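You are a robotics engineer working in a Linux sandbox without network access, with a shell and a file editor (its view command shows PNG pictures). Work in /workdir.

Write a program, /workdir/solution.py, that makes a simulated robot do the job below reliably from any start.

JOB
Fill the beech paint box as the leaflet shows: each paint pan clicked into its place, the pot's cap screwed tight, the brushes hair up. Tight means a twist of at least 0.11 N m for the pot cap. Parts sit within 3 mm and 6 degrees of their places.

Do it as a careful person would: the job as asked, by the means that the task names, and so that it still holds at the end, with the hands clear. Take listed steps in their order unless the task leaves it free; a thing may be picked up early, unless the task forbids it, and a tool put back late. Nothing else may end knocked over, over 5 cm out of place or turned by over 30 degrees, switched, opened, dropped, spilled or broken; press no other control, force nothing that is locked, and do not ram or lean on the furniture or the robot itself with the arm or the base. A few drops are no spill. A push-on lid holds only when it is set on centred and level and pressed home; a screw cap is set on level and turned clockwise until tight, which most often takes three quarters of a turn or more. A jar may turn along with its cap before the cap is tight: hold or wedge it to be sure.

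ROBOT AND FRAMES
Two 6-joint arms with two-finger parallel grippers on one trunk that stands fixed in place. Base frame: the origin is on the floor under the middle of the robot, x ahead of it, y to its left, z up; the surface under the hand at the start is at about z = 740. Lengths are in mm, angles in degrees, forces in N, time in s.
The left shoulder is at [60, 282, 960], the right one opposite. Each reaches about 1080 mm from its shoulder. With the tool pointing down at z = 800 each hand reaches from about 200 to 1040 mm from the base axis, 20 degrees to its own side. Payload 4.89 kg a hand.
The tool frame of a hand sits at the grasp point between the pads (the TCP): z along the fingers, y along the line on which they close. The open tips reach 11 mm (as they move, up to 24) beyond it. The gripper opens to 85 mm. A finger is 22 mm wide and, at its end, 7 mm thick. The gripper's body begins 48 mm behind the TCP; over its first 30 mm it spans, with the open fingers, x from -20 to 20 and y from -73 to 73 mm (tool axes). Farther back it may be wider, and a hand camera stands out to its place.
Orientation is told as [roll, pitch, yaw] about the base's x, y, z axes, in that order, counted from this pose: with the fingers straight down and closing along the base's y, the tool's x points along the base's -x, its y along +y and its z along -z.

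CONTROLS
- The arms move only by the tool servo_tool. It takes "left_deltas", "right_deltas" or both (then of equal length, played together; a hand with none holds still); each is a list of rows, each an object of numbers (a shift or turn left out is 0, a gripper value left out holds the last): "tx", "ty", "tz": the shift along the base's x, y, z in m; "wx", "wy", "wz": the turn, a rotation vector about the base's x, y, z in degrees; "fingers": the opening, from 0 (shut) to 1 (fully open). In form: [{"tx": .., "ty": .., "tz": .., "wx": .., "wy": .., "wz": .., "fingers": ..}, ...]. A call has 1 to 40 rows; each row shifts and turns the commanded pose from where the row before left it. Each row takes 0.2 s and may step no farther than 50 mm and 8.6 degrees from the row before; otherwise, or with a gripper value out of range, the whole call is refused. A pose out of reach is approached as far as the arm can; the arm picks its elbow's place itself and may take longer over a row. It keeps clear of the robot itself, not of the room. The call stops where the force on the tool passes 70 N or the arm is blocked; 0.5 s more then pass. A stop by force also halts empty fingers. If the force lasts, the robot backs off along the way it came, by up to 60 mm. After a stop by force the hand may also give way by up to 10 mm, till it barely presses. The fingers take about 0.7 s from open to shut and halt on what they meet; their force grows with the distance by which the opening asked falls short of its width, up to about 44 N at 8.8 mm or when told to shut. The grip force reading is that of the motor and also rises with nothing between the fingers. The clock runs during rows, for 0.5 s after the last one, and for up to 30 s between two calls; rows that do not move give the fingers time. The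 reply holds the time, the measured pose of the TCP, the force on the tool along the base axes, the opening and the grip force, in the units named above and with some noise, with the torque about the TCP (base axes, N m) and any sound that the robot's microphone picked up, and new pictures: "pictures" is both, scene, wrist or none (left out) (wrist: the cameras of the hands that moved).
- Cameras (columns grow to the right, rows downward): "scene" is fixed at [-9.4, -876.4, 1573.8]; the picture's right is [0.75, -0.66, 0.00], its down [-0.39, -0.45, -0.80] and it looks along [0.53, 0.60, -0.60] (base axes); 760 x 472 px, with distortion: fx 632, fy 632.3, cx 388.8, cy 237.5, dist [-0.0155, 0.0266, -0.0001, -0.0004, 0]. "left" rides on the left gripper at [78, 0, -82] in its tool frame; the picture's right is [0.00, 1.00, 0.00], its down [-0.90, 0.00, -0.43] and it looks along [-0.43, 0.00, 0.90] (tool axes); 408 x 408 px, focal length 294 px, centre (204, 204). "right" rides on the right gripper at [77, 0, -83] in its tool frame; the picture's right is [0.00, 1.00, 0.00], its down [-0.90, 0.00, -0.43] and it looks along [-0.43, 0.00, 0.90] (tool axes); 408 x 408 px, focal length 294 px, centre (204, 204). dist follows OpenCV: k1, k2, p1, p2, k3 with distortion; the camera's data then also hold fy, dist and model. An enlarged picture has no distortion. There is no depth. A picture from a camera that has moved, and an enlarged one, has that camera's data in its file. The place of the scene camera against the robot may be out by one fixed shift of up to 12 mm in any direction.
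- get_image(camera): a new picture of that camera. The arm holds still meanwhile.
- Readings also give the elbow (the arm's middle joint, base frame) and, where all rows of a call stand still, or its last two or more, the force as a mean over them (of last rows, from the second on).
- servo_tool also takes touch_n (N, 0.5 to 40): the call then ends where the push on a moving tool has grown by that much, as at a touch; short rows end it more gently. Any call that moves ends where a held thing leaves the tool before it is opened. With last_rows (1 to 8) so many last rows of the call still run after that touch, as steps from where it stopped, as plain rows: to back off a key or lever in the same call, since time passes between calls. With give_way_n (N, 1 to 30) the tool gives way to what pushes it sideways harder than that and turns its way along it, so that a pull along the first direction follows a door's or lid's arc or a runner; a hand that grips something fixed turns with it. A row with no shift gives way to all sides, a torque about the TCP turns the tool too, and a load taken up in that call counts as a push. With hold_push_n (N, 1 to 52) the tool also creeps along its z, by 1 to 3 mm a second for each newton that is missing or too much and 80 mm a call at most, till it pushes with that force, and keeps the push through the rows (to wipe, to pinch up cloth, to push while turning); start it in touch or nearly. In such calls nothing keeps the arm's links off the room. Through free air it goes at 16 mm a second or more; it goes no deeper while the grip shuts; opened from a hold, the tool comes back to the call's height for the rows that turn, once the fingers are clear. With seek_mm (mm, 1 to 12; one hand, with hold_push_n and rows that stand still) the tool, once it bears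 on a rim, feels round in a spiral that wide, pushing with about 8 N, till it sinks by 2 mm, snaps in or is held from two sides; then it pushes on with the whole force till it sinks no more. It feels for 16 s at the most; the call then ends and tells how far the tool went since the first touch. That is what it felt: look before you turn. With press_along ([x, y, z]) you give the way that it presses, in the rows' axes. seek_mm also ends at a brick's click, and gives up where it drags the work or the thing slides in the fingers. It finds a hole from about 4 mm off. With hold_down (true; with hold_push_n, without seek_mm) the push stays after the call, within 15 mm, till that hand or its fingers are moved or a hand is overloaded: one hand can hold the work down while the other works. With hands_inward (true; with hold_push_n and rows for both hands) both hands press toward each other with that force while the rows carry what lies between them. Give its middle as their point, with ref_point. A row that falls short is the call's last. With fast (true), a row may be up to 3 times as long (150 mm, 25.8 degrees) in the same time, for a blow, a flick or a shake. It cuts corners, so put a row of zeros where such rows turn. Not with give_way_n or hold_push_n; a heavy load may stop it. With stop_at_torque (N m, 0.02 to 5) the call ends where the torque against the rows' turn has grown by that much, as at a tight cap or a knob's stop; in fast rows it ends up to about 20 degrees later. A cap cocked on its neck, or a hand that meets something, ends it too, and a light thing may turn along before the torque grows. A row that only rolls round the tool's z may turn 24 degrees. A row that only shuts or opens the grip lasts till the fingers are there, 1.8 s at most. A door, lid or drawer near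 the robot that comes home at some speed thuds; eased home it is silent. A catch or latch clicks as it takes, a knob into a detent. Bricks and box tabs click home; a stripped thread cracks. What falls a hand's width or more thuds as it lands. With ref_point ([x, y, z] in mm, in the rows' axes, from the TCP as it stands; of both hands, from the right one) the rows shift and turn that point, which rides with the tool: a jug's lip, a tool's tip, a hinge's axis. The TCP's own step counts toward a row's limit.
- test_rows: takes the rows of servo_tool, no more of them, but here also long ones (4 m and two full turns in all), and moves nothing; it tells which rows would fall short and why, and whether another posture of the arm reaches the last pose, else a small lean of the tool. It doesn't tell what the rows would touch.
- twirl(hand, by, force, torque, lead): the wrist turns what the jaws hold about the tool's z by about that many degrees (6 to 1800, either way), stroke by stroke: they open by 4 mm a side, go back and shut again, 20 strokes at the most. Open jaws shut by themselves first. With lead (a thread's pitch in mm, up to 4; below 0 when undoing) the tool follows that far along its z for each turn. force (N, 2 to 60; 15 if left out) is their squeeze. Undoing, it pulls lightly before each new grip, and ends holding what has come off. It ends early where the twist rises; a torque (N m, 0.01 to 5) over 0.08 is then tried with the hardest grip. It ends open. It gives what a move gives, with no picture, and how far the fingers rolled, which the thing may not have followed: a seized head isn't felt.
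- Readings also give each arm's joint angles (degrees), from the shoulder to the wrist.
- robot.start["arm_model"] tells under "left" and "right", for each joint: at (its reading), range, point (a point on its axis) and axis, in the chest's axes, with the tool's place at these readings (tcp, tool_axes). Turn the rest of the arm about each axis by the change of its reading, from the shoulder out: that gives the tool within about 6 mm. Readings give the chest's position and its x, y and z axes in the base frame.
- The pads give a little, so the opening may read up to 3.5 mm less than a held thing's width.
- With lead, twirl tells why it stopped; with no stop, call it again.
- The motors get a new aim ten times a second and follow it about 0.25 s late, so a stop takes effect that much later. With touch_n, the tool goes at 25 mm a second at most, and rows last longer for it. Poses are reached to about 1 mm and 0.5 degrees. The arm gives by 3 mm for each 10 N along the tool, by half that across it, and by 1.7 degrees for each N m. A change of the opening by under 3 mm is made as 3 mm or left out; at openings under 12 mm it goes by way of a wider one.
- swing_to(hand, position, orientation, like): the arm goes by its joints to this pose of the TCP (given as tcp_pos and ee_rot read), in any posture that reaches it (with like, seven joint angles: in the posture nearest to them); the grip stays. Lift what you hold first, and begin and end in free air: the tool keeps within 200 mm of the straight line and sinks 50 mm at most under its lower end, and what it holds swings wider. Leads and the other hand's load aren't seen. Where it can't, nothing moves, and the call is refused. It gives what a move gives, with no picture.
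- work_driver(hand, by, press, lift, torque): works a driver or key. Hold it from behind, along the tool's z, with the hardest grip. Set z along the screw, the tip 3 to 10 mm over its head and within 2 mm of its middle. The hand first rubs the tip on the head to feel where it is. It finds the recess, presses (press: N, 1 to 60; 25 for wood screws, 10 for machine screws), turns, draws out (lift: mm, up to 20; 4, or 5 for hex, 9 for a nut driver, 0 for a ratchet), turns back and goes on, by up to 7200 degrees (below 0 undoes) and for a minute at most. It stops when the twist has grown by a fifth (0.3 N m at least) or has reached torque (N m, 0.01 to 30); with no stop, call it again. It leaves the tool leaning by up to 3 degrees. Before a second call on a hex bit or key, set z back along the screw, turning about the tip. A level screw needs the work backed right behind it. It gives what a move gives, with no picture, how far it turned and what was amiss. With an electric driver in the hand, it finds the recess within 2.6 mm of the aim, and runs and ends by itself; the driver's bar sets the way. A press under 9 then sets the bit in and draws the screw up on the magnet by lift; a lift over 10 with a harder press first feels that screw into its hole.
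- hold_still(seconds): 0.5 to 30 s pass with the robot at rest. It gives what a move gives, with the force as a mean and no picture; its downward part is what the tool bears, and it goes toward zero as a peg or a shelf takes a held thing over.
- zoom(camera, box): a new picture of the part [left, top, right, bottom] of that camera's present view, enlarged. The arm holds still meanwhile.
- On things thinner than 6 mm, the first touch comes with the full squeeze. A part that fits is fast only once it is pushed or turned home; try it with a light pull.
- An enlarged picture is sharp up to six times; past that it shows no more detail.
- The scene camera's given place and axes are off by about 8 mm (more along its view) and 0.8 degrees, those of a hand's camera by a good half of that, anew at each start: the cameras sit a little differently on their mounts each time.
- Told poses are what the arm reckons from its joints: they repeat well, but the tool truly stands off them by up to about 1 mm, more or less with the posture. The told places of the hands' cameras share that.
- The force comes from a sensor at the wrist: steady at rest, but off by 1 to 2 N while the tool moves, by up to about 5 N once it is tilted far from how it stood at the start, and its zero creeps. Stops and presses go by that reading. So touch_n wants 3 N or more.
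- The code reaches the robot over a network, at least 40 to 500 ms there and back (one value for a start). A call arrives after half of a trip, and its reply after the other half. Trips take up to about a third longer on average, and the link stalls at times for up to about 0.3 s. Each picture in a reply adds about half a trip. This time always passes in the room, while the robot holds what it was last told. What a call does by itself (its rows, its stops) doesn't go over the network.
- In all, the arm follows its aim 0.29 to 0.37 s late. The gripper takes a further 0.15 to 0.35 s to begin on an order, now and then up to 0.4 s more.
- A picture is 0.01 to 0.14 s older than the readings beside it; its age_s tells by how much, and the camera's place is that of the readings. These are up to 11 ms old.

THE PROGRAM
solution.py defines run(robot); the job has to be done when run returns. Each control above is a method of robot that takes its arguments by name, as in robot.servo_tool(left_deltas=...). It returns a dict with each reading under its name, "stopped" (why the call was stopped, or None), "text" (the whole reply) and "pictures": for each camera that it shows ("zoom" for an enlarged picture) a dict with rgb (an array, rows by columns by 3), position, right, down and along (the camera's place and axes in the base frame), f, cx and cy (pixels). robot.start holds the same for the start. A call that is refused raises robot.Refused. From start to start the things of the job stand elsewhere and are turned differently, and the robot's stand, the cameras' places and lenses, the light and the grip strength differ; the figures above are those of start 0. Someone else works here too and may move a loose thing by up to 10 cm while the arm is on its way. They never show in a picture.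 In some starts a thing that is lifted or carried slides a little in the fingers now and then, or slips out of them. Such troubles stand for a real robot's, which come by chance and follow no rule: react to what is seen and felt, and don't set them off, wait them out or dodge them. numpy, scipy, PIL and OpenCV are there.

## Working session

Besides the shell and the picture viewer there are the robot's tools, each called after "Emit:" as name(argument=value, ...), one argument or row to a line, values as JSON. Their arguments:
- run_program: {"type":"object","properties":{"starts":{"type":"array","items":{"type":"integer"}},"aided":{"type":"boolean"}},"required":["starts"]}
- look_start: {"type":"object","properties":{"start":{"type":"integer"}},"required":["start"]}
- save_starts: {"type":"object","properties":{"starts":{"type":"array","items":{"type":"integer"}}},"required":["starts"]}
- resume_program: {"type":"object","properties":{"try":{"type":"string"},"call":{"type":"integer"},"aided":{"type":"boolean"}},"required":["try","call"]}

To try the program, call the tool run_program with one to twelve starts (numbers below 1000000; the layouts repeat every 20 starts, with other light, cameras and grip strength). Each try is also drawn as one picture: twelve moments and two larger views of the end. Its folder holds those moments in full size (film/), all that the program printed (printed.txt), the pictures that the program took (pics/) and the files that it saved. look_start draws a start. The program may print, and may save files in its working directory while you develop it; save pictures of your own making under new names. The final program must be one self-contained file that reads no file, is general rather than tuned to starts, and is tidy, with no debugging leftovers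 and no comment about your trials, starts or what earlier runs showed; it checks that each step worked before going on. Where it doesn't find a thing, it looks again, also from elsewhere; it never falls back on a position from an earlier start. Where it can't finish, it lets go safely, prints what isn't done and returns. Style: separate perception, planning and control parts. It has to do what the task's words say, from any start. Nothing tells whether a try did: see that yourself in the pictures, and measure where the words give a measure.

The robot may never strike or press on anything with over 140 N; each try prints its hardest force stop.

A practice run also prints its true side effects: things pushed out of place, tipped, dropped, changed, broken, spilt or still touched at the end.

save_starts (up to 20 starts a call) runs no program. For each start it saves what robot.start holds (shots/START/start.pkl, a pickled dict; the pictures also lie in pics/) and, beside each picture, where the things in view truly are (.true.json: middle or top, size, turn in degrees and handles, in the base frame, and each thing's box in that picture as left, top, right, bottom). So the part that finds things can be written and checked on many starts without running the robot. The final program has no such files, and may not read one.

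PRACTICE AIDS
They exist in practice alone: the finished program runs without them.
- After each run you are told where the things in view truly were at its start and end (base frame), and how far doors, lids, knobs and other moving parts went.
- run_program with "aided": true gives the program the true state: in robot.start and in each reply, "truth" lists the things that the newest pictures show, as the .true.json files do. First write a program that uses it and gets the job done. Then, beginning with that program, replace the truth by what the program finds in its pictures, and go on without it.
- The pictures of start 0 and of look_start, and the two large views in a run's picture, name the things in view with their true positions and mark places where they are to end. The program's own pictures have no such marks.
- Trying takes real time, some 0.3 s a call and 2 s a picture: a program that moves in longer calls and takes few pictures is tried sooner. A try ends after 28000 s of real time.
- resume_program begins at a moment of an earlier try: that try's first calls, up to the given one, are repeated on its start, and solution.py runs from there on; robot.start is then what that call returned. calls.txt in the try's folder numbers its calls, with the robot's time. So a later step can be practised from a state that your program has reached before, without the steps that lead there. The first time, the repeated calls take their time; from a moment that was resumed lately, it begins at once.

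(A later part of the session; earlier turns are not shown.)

```bash
cd /workdir; cat dev/p2*.py
```

```text
# ======================================================================================
# Perception
# ======================================================================================

def camera_pose(data):
    axes = np.array([data["right"], data["down"], data["along"]]).T
    return frame(data["position"], Rotation.from_matrix(axes).as_matrix())


@dataclass
class Eye:
    """A hand camera: its told place on the tool, and how it truly differs from that."""
    mount: np.ndarray
    error: np.ndarray = field(default_factory=frame)
    scale: float = 1.0
    doubt: float = 8.0      # how far off the hand may seem in its pictures
    middle: float = 0.0     # where along the tool's y it sees the middle between the fingers
    table_tint: np.ndarray = None


class Picture:
    def __init__(self, data, eye, gap):
        self.rgb = np.asarray(data["rgb"], np.float32)
        self.eye, self.gap, self.told = eye, gap, camera_pose(data)
        self.told_focus, self.centre = data["f"], np.array([data["cx"], data["cy"]]) - 0.5
        self.tool = self.told @ inverse(eye.mount)
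        self.size = np.array(self.rgb.shape[1::-1])
        self.blurs = {}

    @property
    def pose(self):
        return self.told @ self.eye.error

    @property
    def focus(self):
        return self.told_focus * self.eye.scale

    @property
    def hand(self):
        """The hand in view; what lies between its fingers is left free."""
        return hand_shape(round(self.gap + 4.5)), self.tool, self.eye.doubt

    def seen_from(self, tool, gap):
        """The same camera at another pose of the tool, to tell what would be in view."""
        view = copy(self)
        view.tool, view.told, view.gap = tool, tool @ self.eye.mount, gap
        return view

    def project(self, points):
        local = apply(inverse(self.pose), points)
        return local[..., :2] / np.maximum(local[..., 2:], 1) * self.focus + self.centre

    def rays(self, pixels):
        across = (np.asarray(pixels, float) - self.centre) / self.focus
        return np.concatenate([across, np.ones_like(across[..., :1])], -1) @ self.pose[:3, :3].T

    def ground(self, pixels, height):
        """The points at this height that the pixels show."""
        rays, eye = self.rays(pixels), self.pose[:3, 3]
        return eye + rays * (height - eye[2]) / np.minimum(rays[..., 2:], -1e-3)

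    def density(self, point):
        """Pixels for each mm at this point."""
        return self.focus / apply(inverse(self.pose), point)[..., 2]

    def contains(self, pixels, border=0):
        return ((pixels >= border) & (pixels <= self.size - 1 - border)).all(-1)

    def blurred(self, sigma):
        octave = round(2 * np.log2(max(sigma, 0.7)))
        if octave not in self.blurs:
            self.blurs[octave] = cv2.GaussianBlur(self.rgb, (0, 0), 2 ** (octave / 2))
        return self.blurs[octave]

    def covered(self, bodies):
        """The mask of the pixels that these (shape, pose, margin) may cover."""
        mask = np.zeros(self.rgb.shape[:2], np.uint8)
        for shape, pose, margin in bodies:
            for solid in shape.solids:
                grown = solid.corners + margin * np.sign(solid.corners - solid.centre)
                points = apply(pose, grown)
                if apply(inverse(self.pose), points)[:, 2].max() > 40:
                    outline = cv2.convexHull(self.project(points).round().astype(np.int32))
                    cv2.fillConvexPoly(mask, outline, 1)
        return mask > 0


def sample(image, pixels):
    pixels = np.asarray(pixels, np.float32)
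    return cv2.remap(image, pixels[..., 0], pixels[..., 1], cv2.INTER_LINEAR,
                     borderMode=cv2.BORDER_REPLICATE)


# ---- Fitting a known shape to the edges in pictures ------------------------------------

def hidden(camera, points, bodies):
    """Which points the bodies, each (shape, pose, margin), hide from a camera at that place."""
    result = np.zeros(len(points), bool)
    for shape, pose, margin in bodies:
        back = inverse(pose)
        eye, local = apply(back, camera), apply(back, points)
        if norm(np.cross(unit(local - eye), shape.centre - eye)).min(initial=1e9) \
                < shape.radius + 2 * margin:
            for solid in shape.solids:
                result |= solid.hides(eye, local, margin)
    return result


def visible_edges(picture, shape, pose, bodies=()):
    """The shape's edge points in view: in its own frame, with their pixels, normals, lengths."""
    eye, parts = apply(inverse(pose), picture.pose[:3, 3]), []
    for solid in shape.solids:
        edges = solid.edges
        rays = eye - edges[:, :3]
        facing = [(rays * edges[:, k:k + 3]).sum(1) > 0 for k in (6, 9)]
        edges = edges[(facing[0] != facing[1]) | (facing[0] & (edges[:, 13] > 0))]
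        for other in shape.solids:
            if other is not solid:
                edges = edges[~other.hides(eye, edges[:, :3], -0.1)]
        parts.append(edges)
    edges = np.vstack(parts)
    edges = edges[picture.contains(picture.project(apply(pose, edges[:, :3])), 4)]
    edges = edges[~hidden(picture.pose[:3, 3], apply(pose, edges[:, :3]), bodies)]
    points = apply(pose, edges[:, :3])
    pixels = picture.project(points)
    along = picture.project(points + 0.1 * edges[:, 3:6] @ pose[:3, :3].T) - pixels
    lengths = edges[:, 12] * norm(along) / (0.1 * picture.density(points))
    return edges[:, :3], pixels, unit(along)[:, ::-1] * [1, -1], lengths


@dataclass
class Matches:
    """Edge points of a shape, and the lines in a picture on which they were found."""
    picture: Picture
    points: np.ndarray
    pixels: np.ndarray
    normals: np.ndarray
    weights: np.ndarray
    length: float

    def misses(self, pose):
        """How far, in mm, the points lie from their lines."""
        points = apply(pose, self.points)
        offsets = ((self.picture.project(points) - self.pixels) * self.normals).sum(1)
        return offsets / self.picture.density(points)

    def slopes(self, pose, pivot):
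        """How the misses change with a shift and with a turn about the pivot."""
        camera, points = self.picture.pose, apply(pose, self.points)
        local = apply(inverse(camera), points)
        depth = -(local[:, :2] * self.normals).sum(1) / local[:, 2]
        shift = np.c_[self.normals, depth] @ camera[:3, :3].T
        return np.c_[shift, np.radians(np.cross(points - pivot, shift))]


def match_edges(picture, shape, pose, radius, bodies):
    """Looks across each edge, up to the radius, for the clearest step in colour."""
    points, pixels, normals, lengths = visible_edges(picture, shape, pose, bodies)
    if len(points) == 0:
        return Matches(picture, points, pixels, normals, lengths, 0.0)
    reach = max(2.5, radius * np.median(picture.density(apply(pose, points))))
    count = int(np.clip(reach / 0.6, 5, 12))
    spacing = reach / count
    offsets = np.arange(-count - 1, count + 2) * spacing
    line = pixels[:, None] + normals[:, None] * offsets[:, None]
    beside = (normals[:, ::-1] * [1, -1])[:, None] * max(1.2, spacing)
    image = picture.blurred(0.8 * spacing)
    profile = sum(sample(image, line + k * beside) for k in (-1, 0, 1)) / 3
    steps = norm(profile[:, 2:] - profile[:, :-2])
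    peaks = (steps[:, 1:-1] >= steps[:, :-2]) & (steps[:, 1:-1] > steps[:, 2:])
    nearness = np.exp(-(offsets[2:-2] / reach) ** 2)
    best = (np.sqrt(steps[:, 1:-1]) * peaks * nearness).argmax(1)
    rows = np.arange(len(points))
    before, peak, after = (steps[rows, best + k] for k in range(3))
    found = offsets[best + 2] + spacing * np.clip(
        0.5 * (after - before) / np.maximum(2 * peak - before - after, 1e-6), -1, 1)
    contrast = peak / (profile[rows, best + 2].mean(1) + 25)
    weights = lengths * peaks[rows, best] * np.clip((contrast - 0.02) / 0.05, 0, 1)
    return Matches(picture, points, pixels + normals * found[:, None], normals, weights,
                   lengths.sum())


@dataclass
class Fit:
    pose: np.ndarray
    matches: list
    tolerance: float

    @property
    def length(self):
        """The length of the edges in view."""
        return sum(each.length for each in self.matches)

    @property
    def support(self):
        """The share of the edges in view that the pictures bear out within the tolerance."""
        return sum(each.weights @ (abs(each.misses(self.pose)) < self.tolerance)
                   for each in self.matches) / (self.length + 10)


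def fit(pictures, shape, pose, radii, spread, bodies=(), prior=None, axes=np.eye(3)):
    """Fits a pose to the pictures' edges.

    The spread tells how far it may lie from the prior: three shifts and three turns,
    along the given axes.
    """
    prior = pose if prior is None else prior
    stiffness = np.kron(np.eye(2), axes.T) / np.array(spread)[:, None]
    matches = []
    for radius in radii:
        matches = [match_edges(picture, shape, pose, radius, [picture.hand, *bodies])
                   for picture in pictures]
        weights = np.concatenate([each.weights for each in matches])
        for tolerance in (0.6 * radius, 0.3 * radius, 0.2 * radius):
            pivot = shape.middle(pose)
            misses = np.concatenate([each.misses(pose) for each in matches])
            slopes = np.vstack([each.slopes(pose, pivot) for each in matches])
            trust = weights / (1 + (misses / tolerance) ** 2) ** 2 / (0.7 * radius) ** 2
            drift = np.r_[pivot - shape.middle(prior), rotvec(pose @ inverse(prior))]
            step = -np.linalg.solve(
                slopes.T @ (slopes * trust[:, None]) + stiffness.T @ stiffness,
                slopes.T @ (misses * trust) + stiffness.T @ stiffness @ drift)
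            pose = shifted(swivelled(pose, pivot, step[3:]), step[:3])
    return Fit(pose, matches, 0.6 * radii[-1])


class Clues:
    """Maps of a picture over which a shape can be slid by up to the reach.

    The first twelve show edges, by their direction; the given layers follow them.
    """

    def __init__(self, picture, point, cell, reach, layers=()):
        self.picture = picture
        self.scale = min(1.0, 1 / (cell * picture.density(point)))
        self.span = int(np.ceil(reach * picture.density(point) * self.scale))
        image = np.log(self.shrunk(picture.blurred(0.6 / self.scale)) + 20)
        dx, dy = (cv2.Sobel(image, cv2.CV_32F, k, 1 - k, scale=0.25) for k in (1, 0))
        across = np.array([norm(dx * np.cos(angle) + dy * np.sin(angle))
                           for angle in np.arange(12) * np.pi / 12])
        edges = np.maximum(across - 1.5 * np.roll(across, 6, 0), 0)
        maps = np.float32([*(edges / (edges + 0.12)), *map(self.shrunk, layers)])
        maps = np.pad(maps, [(0, 0)] + [(self.span + 1, self.span + 1)] * 2)
        self.windows = sliding_window_view(maps, (2 * self.span + 1,) * 2, (1, 2))

    def shrunk(self, image):
        return cv2.resize(image, None, fx=self.scale, fy=self.scale)

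    def sums(self, layers, pixels, weights):
        """For each shift, the weighted sum of what the layers show at the shifted pixels."""
        columns, rows = ((pixels + 0.5) * self.scale + 0.5).round().astype(int).T
        return np.tensordot(np.float32(weights), self.windows[layers, rows, columns], 1)

    def edge_scores(self, shape, pose, bodies=()):
        _, pixels, normals, lengths = visible_edges(self.picture, shape, pose, bodies)
        bins = np.round(np.arctan2(normals[:, 1], normals[:, 0]) * 12 / np.pi).astype(int) % 12
        return self.sums(bins, pixels, lengths / (lengths.sum() + 10))

    def layer_scores(self, layer, points):
        pixels = self.picture.project(points)
        pixels = pixels[self.picture.contains(pixels, 4)]
        return self.sums(12 + layer, pixels, np.full(len(pixels), 1 / len(points)))

    def shifts(self, point, places):
        """The rows and columns of the scores that take the point to these places."""
        moves = (self.picture.project(places) - self.picture.project(point)) * self.scale
        return tuple(np.clip(moves.round().astype(int) + self.span, 0, 2 * self.span).T[::-1])


def search(picture, shape, poses, reach, cell, bodies=()):
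    """The score and the pose whose edges fit best when shifted across the view."""
    clues = Clues(picture, shape.middle(poses[0]), cell, reach)
    scores, pose = max(((clues.edge_scores(shape, pose, [picture.hand, *bodies]), pose)
                        for pose in poses), key=lambda option: option[0].max())
    shift = np.array(np.unravel_index(scores.argmax(), scores.shape))[::-1] - clues.span
    shift = shift / clues.scale / picture.density(shape.middle(pose))
    return scores.max(), shifted(pose, picture.pose[:3, :2] @ shift)


def finger_middle(pictures):
    """Where along the tool's y the pictures show the middle between the open fingers."""
    shifts, sides = [], []
    for picture in pictures:
        tool, tips = picture.tool, Shape("tips", hand_shape(round(picture.gap)).solids[:2])
        matches = match_edges(picture, tips, tool, 2.5, [])
        slopes = matches.slopes(tool, tool[:3, 3])[:, :3] @ tool[:3, 1]
        inner = (abs(slopes) > 0.8) & (abs(matches.points[:, 1]) < picture.gap / 2 + 3) \
            & (matches.weights > 0)
        shifts.extend(-matches.misses(tool)[inner] / slopes[inner])
        sides.extend(matches.points[inner, 1] > 0)
    return np.mean([np.median(np.compress(np.equal(sides, side), shifts)) for side in (0, 1)])


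def agreed_matches(result):
    """The fit's matches, without those that it doesn't bear out."""
    return [replace(each, weights=each.weights * (abs(each.misses(result.pose)) < 0.3))
            for each in result.matches]


def calibrate(eye, views, box, height_doubt):
    """Finds the camera's true mounting and focus from views of the box, each a list of matches.

    The arm stands a little off its told pose in each view.  Returns the box's pose, and by
    how many times the usual amount the views disagree.
    """
    spread = np.r_[4, 4, 8, 0.7, 0.7, 0.7, 0.7, 30, 30, height_doubt, 0.15, 0.15, 10,
                   np.tile([0.5, 0.5, 0.5, 0.1, 0.1, 0.1], len(views))]

    def misses(values):
        eye.error, eye.scale = frame(values[:3], rot(values[3:6])), 1 + values[6] / 100
        result = [values / spread]
        for view, slack in zip(views, values[13:].reshape(-1, 6)):
            tool = view[0].picture.tool
            pose = (tool @ frame(slack[:3], rot(slack[3:])) @ inverse(tool)
                    @ box @ frame(values[7:10], rot(values[10:13])))
            result += [each.misses(pose) * np.sqrt(each.weights) / 1.5 for each in view]
        return np.concatenate(result)

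    values = least_squares(misses, np.zeros(len(spread))).x
    disagreement = abs(misses(values)[13:len(spread)]).max()
    return box @ frame(values[7:10], rot(values[10:13])), disagreement
```

```bash
cd /workdir; cat dev/p3*.py
```

```text
# ---- Colours -----------------------------------------------------------------------------

def tints(picture):
    """Greenness, warmth and brightness; shadows change only the last."""
    red, green, blue = np.moveaxis(np.log(picture.blurred(1.2) + 6), -1, 0)
    return np.stack([green - (red + blue) / 2, red - blue, (red + green + blue) / 3], -1)


def tint_near(tint, guess, within):
    """The middle of the lit tints that lie this near to the guess; the guess, if they are few."""
    near = (abs(tint[..., :2] - guess[:2]) < within).all(-1) & (tint[..., 2] > np.log(55))
    return np.median(tint[near], axis=0) if near.mean() > 0.08 else guess


def table_tint(pictures):
    """The tint that prevails in one camera's views of the whole table."""
    tint = np.vstack([tints(picture)[~picture.covered([picture.hand])] for picture in pictures])
    guess = np.zeros(3)
    for within in (0.5, (0.03, 0.25), (0.02, 0.2), (0.02, 0.2)):
        guess = tint_near(tint, guess, within)
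    return guess


@lru_cache(16)
def against_table(picture):
    tint = tints(picture)
    return np.float32(tint - tint_near(tint, picture.eye.table_tint, (0.02, 0.2)))


def bare_table(tint):
    return (abs(tint[..., 0]) < 0.03) & (abs(tint[..., 1]) < 0.2) & (tint[..., 2] > -1.2)


def bare_wood(tint):
    return (abs(tint[..., 0]) < 0.07) & (tint[..., 1] > 0.38) & (tint[..., 1] < 1.3)


def has_hue(seen, tint):
    seen, tint = seen[..., :2], np.array(tint[:2])
    return (unit(seen) @ unit(tint) > 0.94) & (norm(seen) > 0.45 * norm(tint))


def tints_at(picture, points):
    return sample(against_table(picture), picture.project(points)[None])[0]


def colour_of(picture, shape, pose):
    """The tint of the shape's face, against the table right around it."""
    around = np.vstack([circle(shape.radius + extra, 0) for extra in (8, 14)])
    ring = tints_at(picture, around + shape.middle(pose))
    ring = ring[bare_table(ring)]
    table = np.median(ring, axis=0) if len(ring) > 8 else np.zeros(3)
    return np.median(tints_at(picture, apply(pose, shape.face)), axis=0) - table


def colour_gap(seen, tint, shading=0.22):
    """How unlike two tints are; strong colours vary more from camera to camera."""
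    strength = norm(tint[:2])
    return norm((seen - np.array(tint)) / [0.04 + 0.09 * strength, 0.09 + 0.1 * strength, shading])


def likeness(seen, tint):
    """From 0 to 1, how well what is seen could be this tint, in light or shade."""
    return np.float32(1 / (1 + (colour_gap(seen, tint, 0.35) / 3) ** 4))


def coloured_points(picture, shape, pose):
    """Points that show the thing's colour, and whether that is the white of a pan's shell."""
    shell = shape is PAN and angle_between(pose[:3, 2], picture.pose[:3, 3] - pose[:3, 3]) > 70
    return apply(pose, shape.face - 5 * Z * shell), shell


def has_its_colour(pictures, world, thing, pose):
    """Whether the thing's colour shows at this pose; in its place, only a pan's has to."""
    if thing.shape is not PAN and alike(pose, world.home(thing, pose), 8, 8):
        return True
    shares = []
    for picture in pictures:
        points, shell = coloured_points(picture, thing.shape, pose)
        shown = picture.contains(picture.project(points)) \
            & ~hidden(picture.pose[:3, 3], points, world.screens(thing))
        if shown.any():
            seen = tints_at(picture, points[shown])
            shares.append(likeness(seen, PAN_SHELL if shell else thing.tint).mean())
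    return bool(shares) and np.median(shares) > 0.4


# ---- Finding the things as they were laid out --------------------------------------------

def match_from_above(pictures, probes, yaws, table, cell=4.0):
    """The score and the level pose at which most probes hit.

    A probe is a test on a picture's tints, points of one height that should pass it,
    and its weight.
    """
    xs, ys = np.arange(200, 1150, cell), np.arange(-750, 750, cell)
    views = [(picture, against_table(picture), ~picture.covered([picture.hand]))
             for picture in pictures]
    maps, pad = [], int(300 / cell)
    for test, points, _ in probes:
        grid = np.stack(np.broadcast_arrays(xs[:, None], ys, table + points[0, 2]), -1)
        votes, seen = 0, 1e-3
        for picture, tint, clear in views:
            pixels = picture.project(grid)
            valid = picture.contains(pixels) * sample(np.float32(clear), pixels)
            votes = votes + valid * (2 * sample(np.float32(test(tint)), pixels) - 1)
            seen = seen + valid
        maps.append(np.pad(np.float32(votes / seen), pad))
    best = (-np.inf, None)
    for yaw in yaws:
        score = np.zeros((len(xs), len(ys)), np.float32)
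        for votes, (_, points, weight) in zip(maps, probes):
            offsets = (points @ rot(Z * yaw).T / cell).round().astype(int) + pad
            score += sum(votes[i:i + len(xs), j:j + len(ys)] for i, j, _ in offsets) \
                * np.float32(weight / len(points))
        score = cv2.GaussianBlur(score, (0, 0), 1)
        if score.max() > best[0]:
            i, j = np.unravel_index(score.argmax(), score.shape)
            best = score.max(), level([xs[i], ys[j], table], yaw)
    return best


def find_box(pictures, table):
    along, across = np.linspace(-120, 120, 13), np.linspace(-71, 71, 7)
    rim = np.vstack([block(along, both(71), [BOARD_TOP]), block(both(120), across, [BOARD_TOP]),
                     block((45, 115), across, [BOARD_TOP])])
    around = np.vstack([block(along, both(90), [10]), block(both(138), across, [10])])
    trays = block(np.linspace(-108, 19, 7), (-57, -32, -2, 23), [24])
    probes = [(bare_wood, rim, 0.5), (bare_table, around, 0.25),
              (lambda tint: ~bare_wood(tint) & ~bare_table(tint), trays, 0.25)]
    score, pose = match_from_above(pictures, probes, np.arange(0, 360, 5), table)
    log('find_box', round(score, 2), P6(pose))
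    return pose if score > 0.4 else None


def box_from_afar(picture, world):
    """The box's pose in a picture; until the camera is calibrated, its distance is in doubt."""
    steps = int(0.4 * picture.eye.doubt)
    poses = [shifted(world.box @ turned(Z * yaw), picture.pose[:3, 2] * 8 * step)
             for yaw in range(-6, 7, 2) for step in range(-steps, steps + 1)]
    pose = search(picture, BOX, poses, 30, 2.5)[1]
    return fit([picture], BOX, pose, (5, 4, 3, 2), (15, 15, 8, 1, 1, 4), world.parts()).pose


def find_leaflet(pictures, table):
    width = np.linspace(-195, 195, 14)
    probes = [(bare_table, block((-6, -14), width, [0]), 0.25),
              (bare_table, block([4], width, [6]), -0.25)]
    for rise in (20, 60, 100):
        probes.append((bare_table, block([rise * 0.51], (-204, -190, 190, 204), [rise]), -0.08))
        probes.append((bare_table, block([rise * 0.51], (-230, -216, 216, 230), [rise]), 0.08))
    score, pose = match_from_above(pictures, probes, np.arange(-40, 41, 1.5), table)
    log('find_leaflet', round(score, 2), P6(pose))
    return pose if score > 0.5 else None


def strange_spots(picture, table, bodies):
    """The middles and sizes of the patches on the table that the bodies don't explain."""
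    plain = bare_table(against_table(picture))
    known = picture.covered(bodies)
    hand = picture.covered([picture.hand])
    strange = np.uint8(~plain & ~known & ~hand)
    strange = cv2.morphologyEx(strange, cv2.MORPH_OPEN, np.ones((3, 3)))
    strange = cv2.morphologyEx(strange, cv2.MORPH_CLOSE, np.ones((3, 3)))
    cut_off = cv2.dilate(np.uint8(hand), np.ones((5, 5)), borderValue=1) > 0
    count, labels = cv2.connectedComponents(strange)
    for label in range(1, count):
        spot = labels == label
        points = picture.ground(np.argwhere(spot)[:, ::-1], table + 10)
        middle, radius = cv2.minEnclosingCircle(np.float32(points[:, :2]))
        if 9 < radius < 100 and not (spot & cut_off).any():
            yield np.array([*middle, table + 10]), 2 * radius


@dataclass
class Sighting:
    shape: Shape
    pose: np.ndarray
    quality: float
    tint: np.ndarray

    @property
    def body(self):
        """What it explains in a picture; a brush has its rest around it."""
        return self.shape, self.pose, 22.0 if self.shape.slender else 5.0


def sighting(picture, shape, poses, reach, spread, bodies=(), cell=0.7):
    """Looks for the shape at the height of these poses, give or take the reach."""
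    score, pose = search(picture, shape, poses, reach, cell, bodies)
    middle, height = shape.middle(pose), shape.middle(poses[0])[2]
    pose = shifted(pose, picture.ground(picture.project(middle), height) - middle)
    result = fit([picture], shape, pose, cell * np.array([2, 1.4, 1]), spread, bodies)
    return Sighting(shape, result.pose, (score + result.support) / 2,
                    colour_of(picture, shape, result.pose))


def recognise(picture, spot, shapes, table):
    """What may stand upright at the spot; the shape that fits best comes first."""
    found = []
    for shape in shapes:
        place = picture.ground(picture.project(spot), table + shape.centre[2])
        poses = [level((*place[:2], table), yaw) for yaw in range(0, shape.period or 1, 6)]
        found.append(sighting(picture, shape, poses, 13, (8, 8, 1, 0.3, 0.3, 8)))
    return sorted(found, key=lambda each: -each.quality)


def long_patches(picture, tint, height, bodies):
    """The middles and yaws of the patches of this tint that are shaped like a brush's handle."""
    painted = has_hue(against_table(picture), tint) & ~picture.covered([picture.hand, *bodies])
    count, labels = cv2.connectedComponents(
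        cv2.morphologyEx(np.uint8(painted), cv2.MORPH_CLOSE, np.ones((3, 3))))
    for label in range(1, count):
        points = picture.ground(np.argwhere(labels == label)[:, ::-1], height)
        if len(points) > 40:
            _, spread, axes = np.linalg.svd(points - points.mean(0), full_matrices=False)
            if 55 < np.ptp(points @ axes[0]) < 125 and spread[0] > 4 * spread[1]:
                yield points.mean(0), np.degrees(np.arctan2(axes[0, 1], axes[0, 0]))


def recognise_brush(picture, brush, middle, yaw):
    """The brush along this line; its coloured handle tells which way it points."""
    found = []
    for way in (0, 180):
        poses = [level(middle, yaw + way + turn) @ turned(Y * 90) @ frame(-44 * Z)
                 for turn in range(-8, 9, 2)]
        seen = sighting(picture, brush.shape, poses, 16, (8, 8, 1, 1, 1, 5))
        along = np.arange(2, 126, 2)
        painted = has_hue(tints_at(picture, apply(seen.pose, np.outer(along, Z))), brush.tint)
        found.append((seen.quality + (painted == (along < 88)).mean(), seen))
    return max(found, key=first)[1]


def assign(sightings, things):
    """Pairs things with the sightings that have their shape and colour."""
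    costs = np.full((len(things), len(sightings)), 4.0)
    for (i, thing), (j, seen) in product(enumerate(things), enumerate(sightings)):
        if seen.shape is thing.shape:
            costs[i, j] = min(colour_gap(seen.tint, thing.tint), 4)
    return [(things[i], sightings[j])
            for i, j in zip(*linear_sum_assignment(costs)) if costs[i, j] < 4]


# ---- Finding a thing that may lie anyhow, in pictures from several sides -----------------

def judge(pictures, world, thing, pose, radii, turn=8.0, par=0.5):
    """Fits the pose, and weighs the edges that speak for it against those that don't.

    In the weighing each picture may stand a little off, as the arm does.
    """
    shape, screens = thing.shape, world.screens(thing)
    pose = fit(pictures, shape, pose, radii, (4, 4, 4, turn, turn, turn), screens).pose
    views = [fit([picture], shape, pose, radii[-2:], (0.3, 0.3, 0.3, 0.1, 0.1, 0.1), screens)
             for picture in pictures]
    evidence = sum(view.length * (view.support - par) for view in views)
    if evidence > 0 and par == 0.5: log('  judge', thing.name, round(evidence), 'support', np.array([v.support for v in views]), 'length', round(sum(v.length for v in views)), thing.shape.middle(pose), 'up', pose[2, :3])
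    return evidence * has_its_colour(pictures, world, thing, pose), pose


class Locator:
    """Tries a thing in all the poses in which it may have come to rest."""

    def __init__(self, pictures, world, thing, middle, cell):
        self.pictures, self.world, self.thing, self.cell = pictures, world, thing, cell
        self.clues = [Clues(picture, middle, cell, 48, [
            likeness(against_table(picture), tint) for tint in (thing.tint, PAN_SHELL)])
            for picture in pictures]

    def placer(self, middle, reach, rise):
        """A function from a rotation to the score and pose of its best place near the middle."""
        world, shape = self.world, self.thing.shape
        across = np.arange(-reach, reach, self.cell)
        places = middle + np.stack(np.meshgrid(
            across, across, np.arange(-rise, rise, 1.5 * self.cell)), -1).reshape(-1, 3)
        clear = world.distances(places, world.parts(self.thing))
        places, clear = places[clear > 2], clear[clear > 2]
        clear = np.minimum(clear, world.distances(places, world.fixtures()))
        places, clear = places[clear > -1], clear[clear > -1]
        shifts = [clues.shifts(middle, places) for clues in self.clues]

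        def place(rotation):
            pose = frame(middle, rotation) @ frame(-shape.centre)
            under = middle[2] - shape.lowest(pose)
            scores = np.zeros(len(places), np.float32)
            for clues, shift in zip(self.clues, shifts):
                points, shell = coloured_points(clues.picture, shape, pose)
                scores += (clues.edge_scores(shape, pose)
                           + 0.4 * clues.layer_scores(int(shell), points))[shift]
            scores *= (places[:, 2] - under > world.table - 2) & (clear < under + 14)
            if not scores.any():
                return 0.0, pose
            return scores.max(), shifted(pose, places[scores.argmax()] - middle)

        return place

    def guesses(self, middle, reach):
        """The likeliest level poses within the reach."""
        shape, found = self.thing.shape, []
        step = min(8.0, np.degrees(4 / shape.radius))
        offsets = np.arange(-(reach // 50), reach // 50 + 1) * 50
        for tile in block(offsets, offsets, [0]):
            if norm(tile) <= reach + 10:
                place = self.placer(np.r_[(middle + tile)[:2], self.world.table + 28], 25, 26)
                for up in RESTING_UPS[shape]:
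                    yaws = np.arange(0, (shape.period or 1) if up[2] else 360, step)
                    found.append(max((place(shape.resting(up, (0, 0, 0), yaw)[:3, :3])
                                      for yaw in yaws), key=first))
        return [pose for _, pose in sorted(found, key=first)[-8:]]

    def tilted(self, pose):
        """The best pose near this one, however it may be propped up."""
        place = self.placer(self.thing.shape.middle(pose), 9, 12)
        for turns in (block(range(-36, 37, 12), range(-36, 37, 12), [0]),
                      block(*[(-6, 0, 6)] * 3), block(*[(-3, 0, 3)] * 3)):
            _, pose = max((place(rot(turn) @ pose[:3, :3]) for turn in turns), key=first)
        return pose


def locate(pictures, world, thing, middle, reach):
    """The thing's pose, if the pictures show it within the reach of the point; else None."""
    cell = max(0.7, 1.8 / pictures[0].density(middle))
    locator = Locator(pictures, world, thing, middle, cell)
    poses = locator.guesses(middle, reach)
    poses += [locator.tilted(pose) for pose in poses] + world.stances(thing)
    weigh = partial(judge, pictures, world, thing, radii=cell * np.array([2.5, 1.7, 1.2, 0.8]))
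    best = max(map(weigh, poses), key=first)
    evidence, pose = max(best, *map(weigh, thing.shape.overturned(best[1])), key=first)
    log('locate', thing.name, 'evidence', round(evidence), thing.shape.middle(pose), 'up', pose[2, :3])
    return thing.shape.settled(pose) if evidence > 35 else None


def pose_at_home(pictures, world, thing):
    """The pose at which the pictures show the thing at its place; None if they don't."""
    radii = (3, 2, 1.2, 0.8) if thing.shape.slender else (1.2, 0.9, 0.7)
    evidence, pose = max((judge(pictures, world, thing, pose, radii, 1.5, 0.4)
                          for pose in world.stances(thing)), key=first)
    log('at_home', thing.name, round(evidence), np.array(world.off_home(thing, pose)))
    return pose if evidence > 0 else None
```

```bash
cd /workdir; cat dev/p4*.py
```

```text
# ======================================================================================
# Planning
# ======================================================================================

class Kinematics:
    """One arm's joints, from the model that the robot tells."""

    def __init__(self, start, side):
        model = start["arm_model"][side]
        chest = frame(start["chest position"], np.array(start["chest axes"]).T)
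        self.live = np.array([np.any(axis) for axis in model["axis"]])
        self.zero = np.array(model["at"])[self.live]
        self.low, self.high = np.array(model["range"])[self.live].T
        self.points = apply(chest, model["point"])[self.live]
        self.axes = unit(np.array(model["axis"])[self.live] @ chest[:3, :3].T)
        tool_axes = Rotation.from_matrix(np.array(model["tool_axes"]).T).as_matrix()
        self.tool = chest @ frame(model["tcp"], tool_axes)

    def forward(self, joints):
        """The tool's pose, and a point on each joint's axis with its direction."""
        turn, shift = np.eye(3), np.zeros(3)
        points, axes = np.empty((6, 3)), np.empty((6, 3))
        for i, angle in enumerate(joints - self.zero):
            points[i], axes[i] = turn @ self.points[i] + shift, turn @ self.axes[i]
            turn = turn @ rot(self.axes[i] * angle)
            shift = points[i] - turn @ self.points[i]
        return frame(shift, turn) @ self.tool, points, axes

    def follow(self, pose, joints):
        """The joint angles for a pose, carried on from nearby ones; None if out of reach."""
        joints = joints.copy()
        for _ in range(40):
            tool, points, axes = self.forward(joints)
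            error = np.r_[(pose[:3, 3] - tool[:3, 3]) / 300,
                          np.radians(rotvec(pose[:3, :3] @ tool[:3, :3].T))]
            if np.abs(error).max() < 5e-4:
                return joints
            jacobian = np.r_[np.cross(axes, tool[:3, 3] - points).T / 300, axes.T]
            step = np.degrees(np.linalg.solve(jacobian.T @ jacobian + 1e-5 * np.eye(6),
                                              jacobian.T @ error))
            joints += step * min(1.0, 25 / np.abs(step).max())
            joints[2] = max(joints[2], self.low[2])
        return None

    def solve(self, pose):
        """The joint angles for a pose in the arm's usual posture; None if out of reach."""
        joints = self.zero.copy()
        tool = self.forward(joints)[0]
        heading = rotvec(self.roll_between(tool, pose))[2]
        joints[5] += heading * np.sign(self.axes[5] @ self.tool[:3, 2])
        joints = self.follow(pose, joints)
        if joints is None:
            return None
        joints[5] = (joints[5] + 180) % 360 - 180
        return joints

    @staticmethod
    def roll_between(a, b):
        """The part of the turn from pose a to pose b that is a roll about the tool's z."""
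        local = a[:3, :3].T @ b[:3, :3]
        roll = np.arctan2(local[1, 0] - local[0, 1], local[0, 0] + local[1, 1])
        return rot(Z * np.degrees(roll))

    def slack(self, joints):
        """How far the joints stay from their ends and from a straight elbow or wrist.

        At some rolls the gripper meets the forearm before the wrist is fully bent.
        """
        if joints is None:
            return -np.inf
        ends = np.minimum(joints - self.low, self.high - joints)
        bend = np.interp(joints[5] % 180, (12, 26, 78, 130), (168, 146, 146, 168))
        return min(ends.min(), joints[2] - 12, joints[4] - 12, 168 - joints[4],
                   3 * (bend - joints[4]))


def skin_of(corners, spacing):
    """Points all over the block that holds these corners."""
    spans = list(zip(corners.min(0), corners.max(0)))
    points = block(*[np.linspace(a, b, int(np.ceil((b - a) / spacing)) + 1) for a, b in spans])
    return points[(np.isclose(points, corners.min(0)) | np.isclose(points, corners.max(0))).any(1)]


@lru_cache(None)
def hand_skin(gap):
    """Points all over the hand, each with the distance that it has to keep from other things."""
    solids = hand_shape(gap).solids
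    tips = np.vstack([skin_of(solid.corners, 6) for solid in solids[:4]])
    rest = np.vstack([skin_of(solid.corners, 12) for solid in solids[4:]]
                     + [skin_of(corners, 12) for corners in WRIST]
                     + [lathe(*[(40, z) for z in range(-170, -94, 15)], count=16)])
    return np.vstack([tips, rest]), np.r_[np.full(len(tips), 1.0), np.full(len(rest), 5.0)]


def arm_points(kinematics, joints):
    """Points along the wrist and the forearm, which are some 55 mm thick around them."""
    tool, points, _ = kinematics.forward(joints)
    spine = [apply(tool, -170 * Z), apply(tool, -242 * Z), points[4], points[3], points[2]]
    return np.vstack([np.linspace(a, b, 4) for a, b in zip(spine, spine[1:])])


def arm_bodies(kinematics, joints, gap, margin):
    """The whole arm, as something to keep clear of."""
    tool, points, _ = kinematics.forward(joints)
    spine = [apply(tool, -140 * Z), apply(tool, -242 * Z), *points[4:0:-1]]
    ball = unit(block(*[(-1, 0, 1)] * 3))
    links = [Solid(np.vstack([a + radius * ball, b + radius * ball]))
             for a, b, radius in zip(spine, spine[1:], (50, 62, 62, 65, 80))]
    wrist = [Solid(apply(tool, corners)) for corners in WRIST]
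    return [(Shape("arm", links + wrist), frame(), margin), (hand_shape(round(gap)), tool, margin)]


def room_for(world, kinematics, pose, joints, gap, bodies, load=None):
    """The room left around the arm, the hand and its load (points in the tool frame)."""
    points, margins = hand_skin(round(gap))
    if load is not None:
        points, margins = np.vstack([points, load]), np.r_[margins, np.ones(len(load))]
    links = arm_points(kinematics, joints)
    return world.room(np.vstack([apply(pose, points), links]),
                      np.r_[margins, np.full(len(links), 58.0)], bodies)


def reachable(world, arm, pose, gap, bodies, rise=0.0):
    """The joints and the room at a pose that the arm can take, and rise or back off from."""
    kinematics, joints = arm.kinematics, arm.kinematics.solve(pose)
    if kinematics.slack(joints) < 9 or any(alike(pose, other, 65, 12) for other in arm.barred):
        return None
    aways = [shifted(pose, way * part) for way in (Z, -pose[:3, 2])
             for part in (rise / 3, rise) if rise]
    if any(kinematics.slack(kinematics.follow(away, joints)) < 7 for away in aways[1::2]):
        return None
    room = min(room_for(world, kinematics, each, joints, gap, bodies + arm.neighbour)
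               for each in (pose, *aways))
    return (joints, room) if room > 0 else None


def outreach(arm, point):
    """How far the point lies over on the other arm's side."""
    return max(0.0, -point[1] if arm.side == "left" else point[1])


# ---- Paths -------------------------------------------------------------------------------

EMPTY_STEP, LOADED_STEP, ROW_TURN = 45.0, 28.0, 8.0


def line(start, end, step=EMPTY_STEP):
    """Poses from after the start up to the end, each within a row of the one before."""
    shift, turn = end[:3, 3] - start[:3, 3], rotvec(end @ inverse(start))
    count = max(1, int(np.ceil(max(norm(shift) / step, norm(turn) / ROW_TURN))))
    return [frame(start[:3, 3] + shift * part, rot(turn * part) @ start[:3, :3])
            for part in np.arange(1, count + 1) / count]


def crossing(kinematics, corners, ends, joints, step):
    """Poses along the corners, turning from one end to the other as the joints would."""
    lengths = np.r_[0, np.cumsum(norm(np.diff(corners, axis=0)) + 1e-6)]
    turns = [kinematics.forward(angles)[0][:3, :3] for angles in np.linspace(*joints, 13)]
    turns[0], turns[-1] = (end[:3, :3] for end in ends)
    swept = np.r_[0, np.cumsum([norm(rotvec(b @ a.T)) + 1e-6 for a, b in zip(turns, turns[1:])])]
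    count = int(np.ceil(max(lengths[-1] / step, swept[-1] / ROW_TURN)))
    shares = np.arange(1, count + 1) / count
    rotations = Slerp(swept / swept[-1], Rotation.from_matrix(turns))(shares).as_matrix()
    places = np.array([np.interp(shares * lengths[-1], lengths, axis) for axis in corners.T]).T
    return [frame(place, rotation) for place, rotation in zip(places, rotations)]


def routes(world, kinematics, ends, joints, step):
    """Paths up, across and down to the end; the lowest and straightest come first."""
    a, b = (pose[:3, 3] for pose in ends)
    back = min(a[0], b[0], world.leaflet[0, 3] if world.leaflet is not None else np.inf)
    detours = [[]] + [[(max(420, back - extra), y) for y in ys] for extra in (0, 90, 200)
                      for ys in ([(a[1] + b[1]) / 2], [a[1], b[1]])]
    choices = product((0, 30, 70, 130, 200), enumerate(detours))
    for lift, (_, detour) in sorted(choices, key=lambda choice: choice[0] + 35 * choice[1][0]):
        height = min(a[2], b[2]) + lift
        tops = [shifted(pose, Z * max(0, height - pose[2, 3])) for pose in ends]
        corners = np.array([tops[0][:3, 3], *[(x, y, height) for x, y in detour], tops[1][:3, 3]])
        path = crossing(kinematics, corners, ends, joints, step)
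        if height > a[2] + 1:
            path = line(ends[0], tops[0], step) + [tops[0]] + path
        if height > b[2] + 1:
            path = path + [tops[1]] + line(tops[1], ends[1], step)
        yield path


def plan_path(world, kinematics, start, joints, end, gap, bodies, load=None):
    """The first route that keeps clear of everything; from a tight start it has to lead away."""
    def room(pose, angles):
        return room_for(world, kinematics, pose, angles, gap, bodies, load)

    def is_clear(path):
        angles = joints
        for before, pose in zip([start, *path], path):
            angles = kinematics.follow(pose, angles)
            if kinematics.slack(angles) < min(3, kinematics.slack(joints) - 10):
                return False
            for each in line(before, pose, 23):
                if room(each, angles) < min(needed, at_first + norm((each - start)[:3, 3]) / 5):
                    return False
        return True

    last = kinematics.solve(end)
    if kinematics.slack(last) < 3:
        return None
    at_first = room(start, joints) - 2
    needed = np.clip(min(at_first, room(end, last) - 2), -1, 10)
    step = EMPTY_STEP if load is None else LOADED_STEP
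    return next(filter(is_clear, routes(world, kinematics, (start, end), (joints, last), step)),
                None)


def free_roll(world, arm, cap, step):
    """Poses that turn the hand about the cap's axis, as far as the wrist and the room allow."""
    poses, joints, bodies = [], arm.joints, world.obstacles(cap, cap.base)
    for count in range(1, 80):
        pose = swivelled(arm.pose, cap.pose[:3, 3], Z * step * count)
        joints = arm.kinematics.follow(pose, joints)
        if arm.kinematics.slack(joints) < 4 or \
                room_for(world, arm.kinematics, pose, joints, arm.gap, bodies) < 0:
            break
        poses.append(pose)
    return poses


# ---- Grasps ------------------------------------------------------------------------------

HOVER = 50.0


def styles(leans, asides=(0,), floors=(2.5,)):
    """Groups of (lean, shift aside, finger tips' height above the thing's bottom), best first."""
    return [sorted({(lean * a, aside * b, floor) for a, b in product((1, -1), (1, -1))})
            for floor, aside, lean in product(floors, asides, leans)]


PLAIN_STYLES = styles((0, 9))
LEANING_STYLES = styles((18, 28))
AWKWARD_STYLES = styles((0, 9, 18, 28), (0, 6), (2.2, 5, 7))
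BRUSH_STYLES = styles((18, 27, 36), floors=(-5, 2))
LYING_BRUSH_STYLES = styles((0, 18, 35), (0, 18, 34), (2, 4))


@dataclass
class Transfer:
    """One way to carry a thing: the arm, the tool's pose in the thing's frame, and the goal."""
    arm: object
    hold: np.ndarray
    width: float
    goal: np.ndarray
    home: bool

    @property
    def opening(self):
        return self.width + (11 if self.home else 7)


def closing_axes(shape, ups):
    """The directions along which the jaws can hold the thing with either of these sides up."""
    if abs(ups[0] @ ups[1]) < 0.5:
        axes = [np.cross(*ups)]
    elif ups[0][2] and not shape.period:
        axes = [rot(Z * yaw) @ X for yaw in range(0, 180, 30)]
    else:
        axes = [axis for axis in np.eye(3) if axis @ ups[0] == 0 and axis @ shape.size < 60]
    return [sign * axis for axis in axes for sign in (1, -1)]


@lru_cache(None)
def flank(shape, closing):
    """The points of the shape that a pad closing along this direction can touch."""
    solid = shape.solids[0]
    points = block(*map(np.arange, solid.corners.min(0) + 0.3, solid.corners.max(0)))
    points = points[solid.distance(points) < 0]
    return points[points @ closing > (points @ closing).max() - 0.6]


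def holds(shape, ups, place_floor, style):
    """The tool's poses in the thing's frame that suit both its sides up, with the widths held."""
    lean, aside, pick_floor = style
    point = shape.centre if shape.grasp is None else shape.grasp
    tips_over = ups[0] @ ups[1] < 0.5 and not shape.slender
    for closing in closing_axes(shape, ups):
        along = rot(closing * lean) @ -unit(ups[0] + ups[1])
        if shape.slender and abs(along[2]) > 0.6:
            continue
        across, options = np.cross(closing, along), []
        for shift in range(-12, 13, 2) if tips_over else [aside]:
            tip = point + across * shift
            tip += along * min(8.0, *[
                (tip @ up - shape.bottom(up) - 11 * abs(across @ up) - floor) / -(along @ up)
                for up, floor in zip(ups, (pick_floor, place_floor))])
            touched = flank(shape, tuple(closing.round(3))) - tip
            touched = touched[(touched @ along < 0) & (abs(touched @ across) < 11)]
            options.append((len(touched), tip, touched))
        count, tip, touched = max(options, key=first)
        if count and norm(np.ptp(touched, axis=0)) > 5:
            width = np.ptp(shape.corners @ closing)
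            yield frame(tip - along * tip_reach(width), np.c_[across, closing, along]), width


class Planner:
    """Chooses the arm and the hold for the next thing to be done with a thing."""

    def __init__(self, world, arms, thing):
        self.world, self.arms, self.thing = world, arms, thing
        self.others, self.known = world.obstacles(thing), {}

    def once(self, question, arm, tool, gap):
        """The answer to a question about a pose of the hand; it is worked out only once."""
        key = question, arm, round(gap), *np.round(tool[:3] * [100, 100, 100, 3]).ravel()
            self.known[key] = question(arm, tool, gap)

    def joints(self, arm, tool, gap):
        found = reachable(self.world, arm, tool, gap, self.others, HOVER)
        return found and found[0]

    def box_in_view(self, arm, tool, gap):
        """The length of the box's edges that the camera sees from a little above this pose."""
        view = arm.wide.seen_from(shifted(tool, Z * (self.thing.depth + 15)), gap)
        bodies = [view.hand, *self.world.parts(self.thing)]
        return visible_edges(view, BOX, self.world.box, bodies)[3].sum()

    def ranked(self, pose, grips, goals, home):
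        """The transfers that these holds allow, the handiest and best seen first."""
        options, screens = [], self.world.screens(self.thing)
        for arm, (hold, width), goal in product(self.arms, grips, goals):
            if home and (goal @ hold @ arm.eye.mount)[2, 2] > -0.5:
                continue
            transfer = Transfer(arm, hold, width, goal, home)
            pick = self.once(self.joints, arm, pose @ hold, transfer.opening)
            place = None if pick is None else self.once(self.joints, arm, goal @ hold, width + 7)
            if place is None:
                continue
            view = self.once(self.box_in_view, arm, goal @ hold, width) if home else np.inf
            unseen = hidden((pose @ hold @ arm.eye.mount)[:3, 3],
                            apply(pose, self.thing.shape.face), screens).mean()
            slack = min(map(arm.kinematics.slack, (pick, place)))
            cost = (abs(pick - place).max() + abs(pick - arm.joints).max() / 2
                    + 8 * max(0, 30 - slack) + outreach(arm, pose[:3, 3]) / 2 - 80 * arm.busy
                    + max(0, 350 - view) + 400 * unseen - 4 * width)
            options.append((cost, transfer))
        return [transfer for _, transfer in sorted(options, key=first)]

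    def has_path(self, pose, transfer):
        arm = transfer.arm
        start, end = (shifted(each @ transfer.hold, Z * HOVER) for each in (pose, transfer.goal))
        load = apply(inverse(transfer.hold), skin_of(self.thing.shape.corners, 12))
        return plan_path(self.world, arm.kinematics, start, arm.kinematics.solve(start), end,
                         transfer.width, self.others + arm.neighbour, load) is not None

    def transfers(self, pose, goals, floor, groups, home):
        """The best few for each group of styles; a standing brush is taken from any side."""
        shape, ups = self.thing.shape, [upward(pose)]
        if shape.slender and ups[0][2]:
            ups = [rot(Z * yaw) @ X for yaw in range(0, 360, 20)]
        for group in groups:
            grips = [grip for up, style in product(ups, group)
                     for grip in holds(shape, (up, upward(goals[0])), floor, style)]
            yield from self.ranked(pose, grips, goals, home)[:4]

    def homeward(self, pose, groups):
        """The transfers from this pose into the thing's place."""
        thing, home = self.thing, self.world.home(self.thing)
        goals = [home @ turned(Z * yaw) for yaw in range(0, 360, thing.shape.period or 20)]
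        if thing.shape.slender:
            return self.transfers(pose, goals, 0, BRUSH_STYLES, True)
        if tilt_of(pose) > 1:
            return iter(())
        return self.transfers(pose, goals, 5.5 if thing.base else thing.depth + 1.7, groups, True)

    def free_places(self, xs, ys, bodies):
        """Those of these places on the table that have room around them."""
        reach = self.thing.shape.radius + 45
        around = np.vstack([circle(radius, 8, count=16) for radius in np.linspace(0, reach, 5)])
        return [place for place in block(xs, ys, [self.world.table])
                if self.world.distances(around + place, bodies).min() > 6]

    def next_up(self, pose):
        """The side to have up after a quarter turn toward the way that it is taken home."""
        return X if self.thing.shape.slender or upward(pose)[2] < -0.5 else Z

    def rests(self, place, up):
        return [self.thing.shape.resting(up, place, yaw) for yaw in range(0, 360, 30)]

    def leads_on(self, pose, place):
        """Whether the next step would be easy from this pose at that place."""
        up = self.next_up(pose)
        if up @ upward(pose) > 0.5:
            return any(self.homeward(pose, PLAIN_STYLES))
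        return any(self.transfers(pose, self.rests(place, up), 2.2, PLAIN_STYLES, False))

    def relays(self, up):
        """The transfers to a free place that both arms reach, to lie there with this side up."""
        shape, pose = self.thing.shape, self.thing.pose
        if shape.slender and upward(pose)[2]:
            return
        places = self.free_places(range(380, 700, 30), range(-330, 331, 30), self.others)
        places.sort(key=lambda place: norm(place - pose[:3, 3]) + abs(place[1])
                    + 1.5 * norm(place - self.world.box[:3, 3]))
        for place in places[:36:6]:
            goals = [goal for goal in self.rests(place, up) if self.leads_on(goal, place)]
            if goals:
                groups = LYING_BRUSH_STYLES if shape.slender else AWKWARD_STYLES
                yield from self.transfers(pose, goals, 2.2, groups, False)

    def carry(self, afresh=False):
        """Straight home if that is easy; else, or to start afresh, by way of a free place."""
        pose = self.thing.pose
        direct, relays = self.homeward(pose, PLAIN_STYLES), self.relays(self.next_up(pose))
        ways = chain(*((relays, direct) if afresh else (direct, relays)),
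                     self.homeward(pose, LEANING_STYLES), self.relays(upward(pose)))
        return next(chain(filter(partial(self.has_path, pose), ways), self.drags()), None)

    def drags(self):
        """Ways to draw a thing that is hemmed in toward more room, with shut fingers on its top."""
        shape, pose = self.thing.shape, self.thing.pose
        outline = apply(pose, skin_of(shape.corners, 8))
        top = outline[:, 2] = apply(pose, shape.corners)[:, 2].max()
        way = max(circle(35, 0, count=24), key=lambda way: sum(
            self.world.distances(outline + way * part, self.others).mean() for part in (0.2, 0.5, 1)))
        for ahead, lean in product((0, 6), (0, 15, 30)):
            tip = np.r_[shape.middle(pose)[:2], top + 6] + unit(way) * ahead
            tools = [frame(tip, rot(np.cross(Z, unit(way)) * lean))
                     @ hand_pose(Z * tip_reach(0), yaw=yaw) for yaw in range(0, 360, 30)]
            yield from self.ranked(pose, [(inverse(pose) @ tool, 0) for tool in tools],
                                   [shifted(pose, way)], False)

    def put_back(self, arm):
        """Where the held thing came from or, if the box may be there, the nearest free place."""
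        world, shape, source = self.world, self.thing.shape, arm.source
        bodies, middle = self.others + [(BOX, world.box, world.box_doubt)], shape.middle(source)
        if world.box_doubt and world.distances(middle[None] + 30 * Z, bodies[-1:]) < 30:
            places = self.free_places(range(380, 800, 30), range(-480, 481, 30), bodies)
            for place in sorted(places, key=lambda place: norm(place - middle)):
                pose = shape.lowered(shifted(source, place - middle), world.table)
                if reachable(world, arm, shifted(pose @ inverse(arm.held), 5 * Z), OPEN,
                             bodies, HOVER):
                    return pose
        return source

    def regrip(self):
        """A hold on the thing where it stands."""
        pose = self.thing.pose
        return next(self.transfers(pose, [pose], 5.5, PLAIN_STYLES, False), None)

    def righting(self):
        """A hold on a brush as it should stand, with the jaws closing against its lean."""
        home = self.world.home(self.thing)
        lean = unit((inverse(home) @ self.thing.pose)[:3, 2] * [1, 1, 0])
        for aside in (0, 20, -20, 35, -35, 50, -50):
            grips = [grip for way in (90, -90) for style in chain(*BRUSH_STYLES) for grip in
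                     holds(self.thing.shape, (rot(Z * (way + aside)) @ lean, Z), 0, style)]
            for transfer in self.ranked(home, grips, [home], True):
                return transfer
        return None

    def press(self):
        """A pose of the shut fingers just above the thing."""
        pose, above = self.thing.pose, self.thing.shape.size[2] + tip_reach(0) + 6
        grips = [(hand_pose(Z * above, yaw=yaw), 0) for yaw in range(0, 360, 90)]
        return next(iter(self.ranked(pose, grips, [pose], False)), None)


# ---- Viewpoints --------------------------------------------------------------------------

def hand_pose(position, roll=0.0, pitch=0.0, yaw=0.0):
    turn = Rotation.from_euler("xyz", [roll, pitch, yaw], degrees=True).as_matrix()
    return frame(position, turn @ FINGERS_DOWN)


def viewpoints(world, arm, target, distance):
    """Safe poses, with their joints, that have the target a little above the picture's middle."""
    bodies, found = world.obstacles(), []
    for roll, pitch, yaw in product((-20, 0, 20), (0, 25, 42), range(-140, 141, 35)):
        pose = turned(Z * yaw) @ hand_pose((0, 0, 0), roll, pitch)
        pose = shifted(pose, target - apply(pose @ arm.eye.mount, unit(Z - 0.12 * Y) * distance))
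        reach = reachable(world, arm, pose, OPEN, bodies)
        if reach and reach[1] > 20:
            found.append((pose, reach[0]))
    return found


def spread_out(arm, options, count, difference):
    """That many of the viewpoints: the nearest one, and those most unlike the ones before."""
    chosen = sorted(options, key=lambda option: abs(option[1] - arm.joints).max())[:1]
    while 0 < len(chosen) < min(count, len(options)):
        chosen.append(max(options, key=lambda option: min(
            difference(option, other) for other in chosen)))
    return chosen


def calibration_viewpoints(world, arm, count):
    """Poses over the box that are turned far from each other, in the order of the wrist's roll."""
    def difference(a, b):
        return min(90, norm(rotvec(a[0] @ inverse(b[0])))) \
            + 2 * angle_between(a[0][:3, 2], b[0][:3, 2])

    chosen = spread_out(arm, viewpoints(world, arm, BOX.middle(world.box), 310), count, difference)
    return [pose for pose, _ in sorted(chosen, key=lambda option: option[1][5])]


def stereo_viewpoints(world, arms, target, distance):
    """An arm, and up to three poses from which it sees the target from different sides."""
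    def difference(a, b):
        return min(45, angle_between(a[0][:3, :3] @ sight, b[0][:3, :3] @ sight)) \
            - abs(a[1] - b[1]).max() / 20

    options = []
    for arm in arms:
        sight = arm.eye.mount[:3, 2]
        views = spread_out(arm, viewpoints(world, arm, target, distance), 3, difference)
        worth = sum(difference(*pair) for pair in combinations(views, 2)) \
            + 25 * arm.busy - outreach(arm, target) / 6
        options.append((worth + 100 * len(views), arm, [pose for pose, _ in views]))
    return max(options, key=first)[1:]


def overview_poses(side, other_ones):
    """High poses from which a hand sees its half of the table."""
    sign, shift = (1 if side == "left" else -1), 70 * other_ones
    return [hand_pose((x - shift, sign * (y - shift), 1045), pitch=pitch) for x, y, pitch in
            ((600, 450, 25), (600, 150, 25), (780, 150, 0), (780, 450, 0))]


def parking_pose(side):
    return hand_pose((400, 480 if side == "left" else -480, 1020))


def parked_bodies(arm):
    return arm_bodies(arm.kinematics, arm.kinematics.solve(parking_pose(arm.side)), OPEN, 40.0)
```

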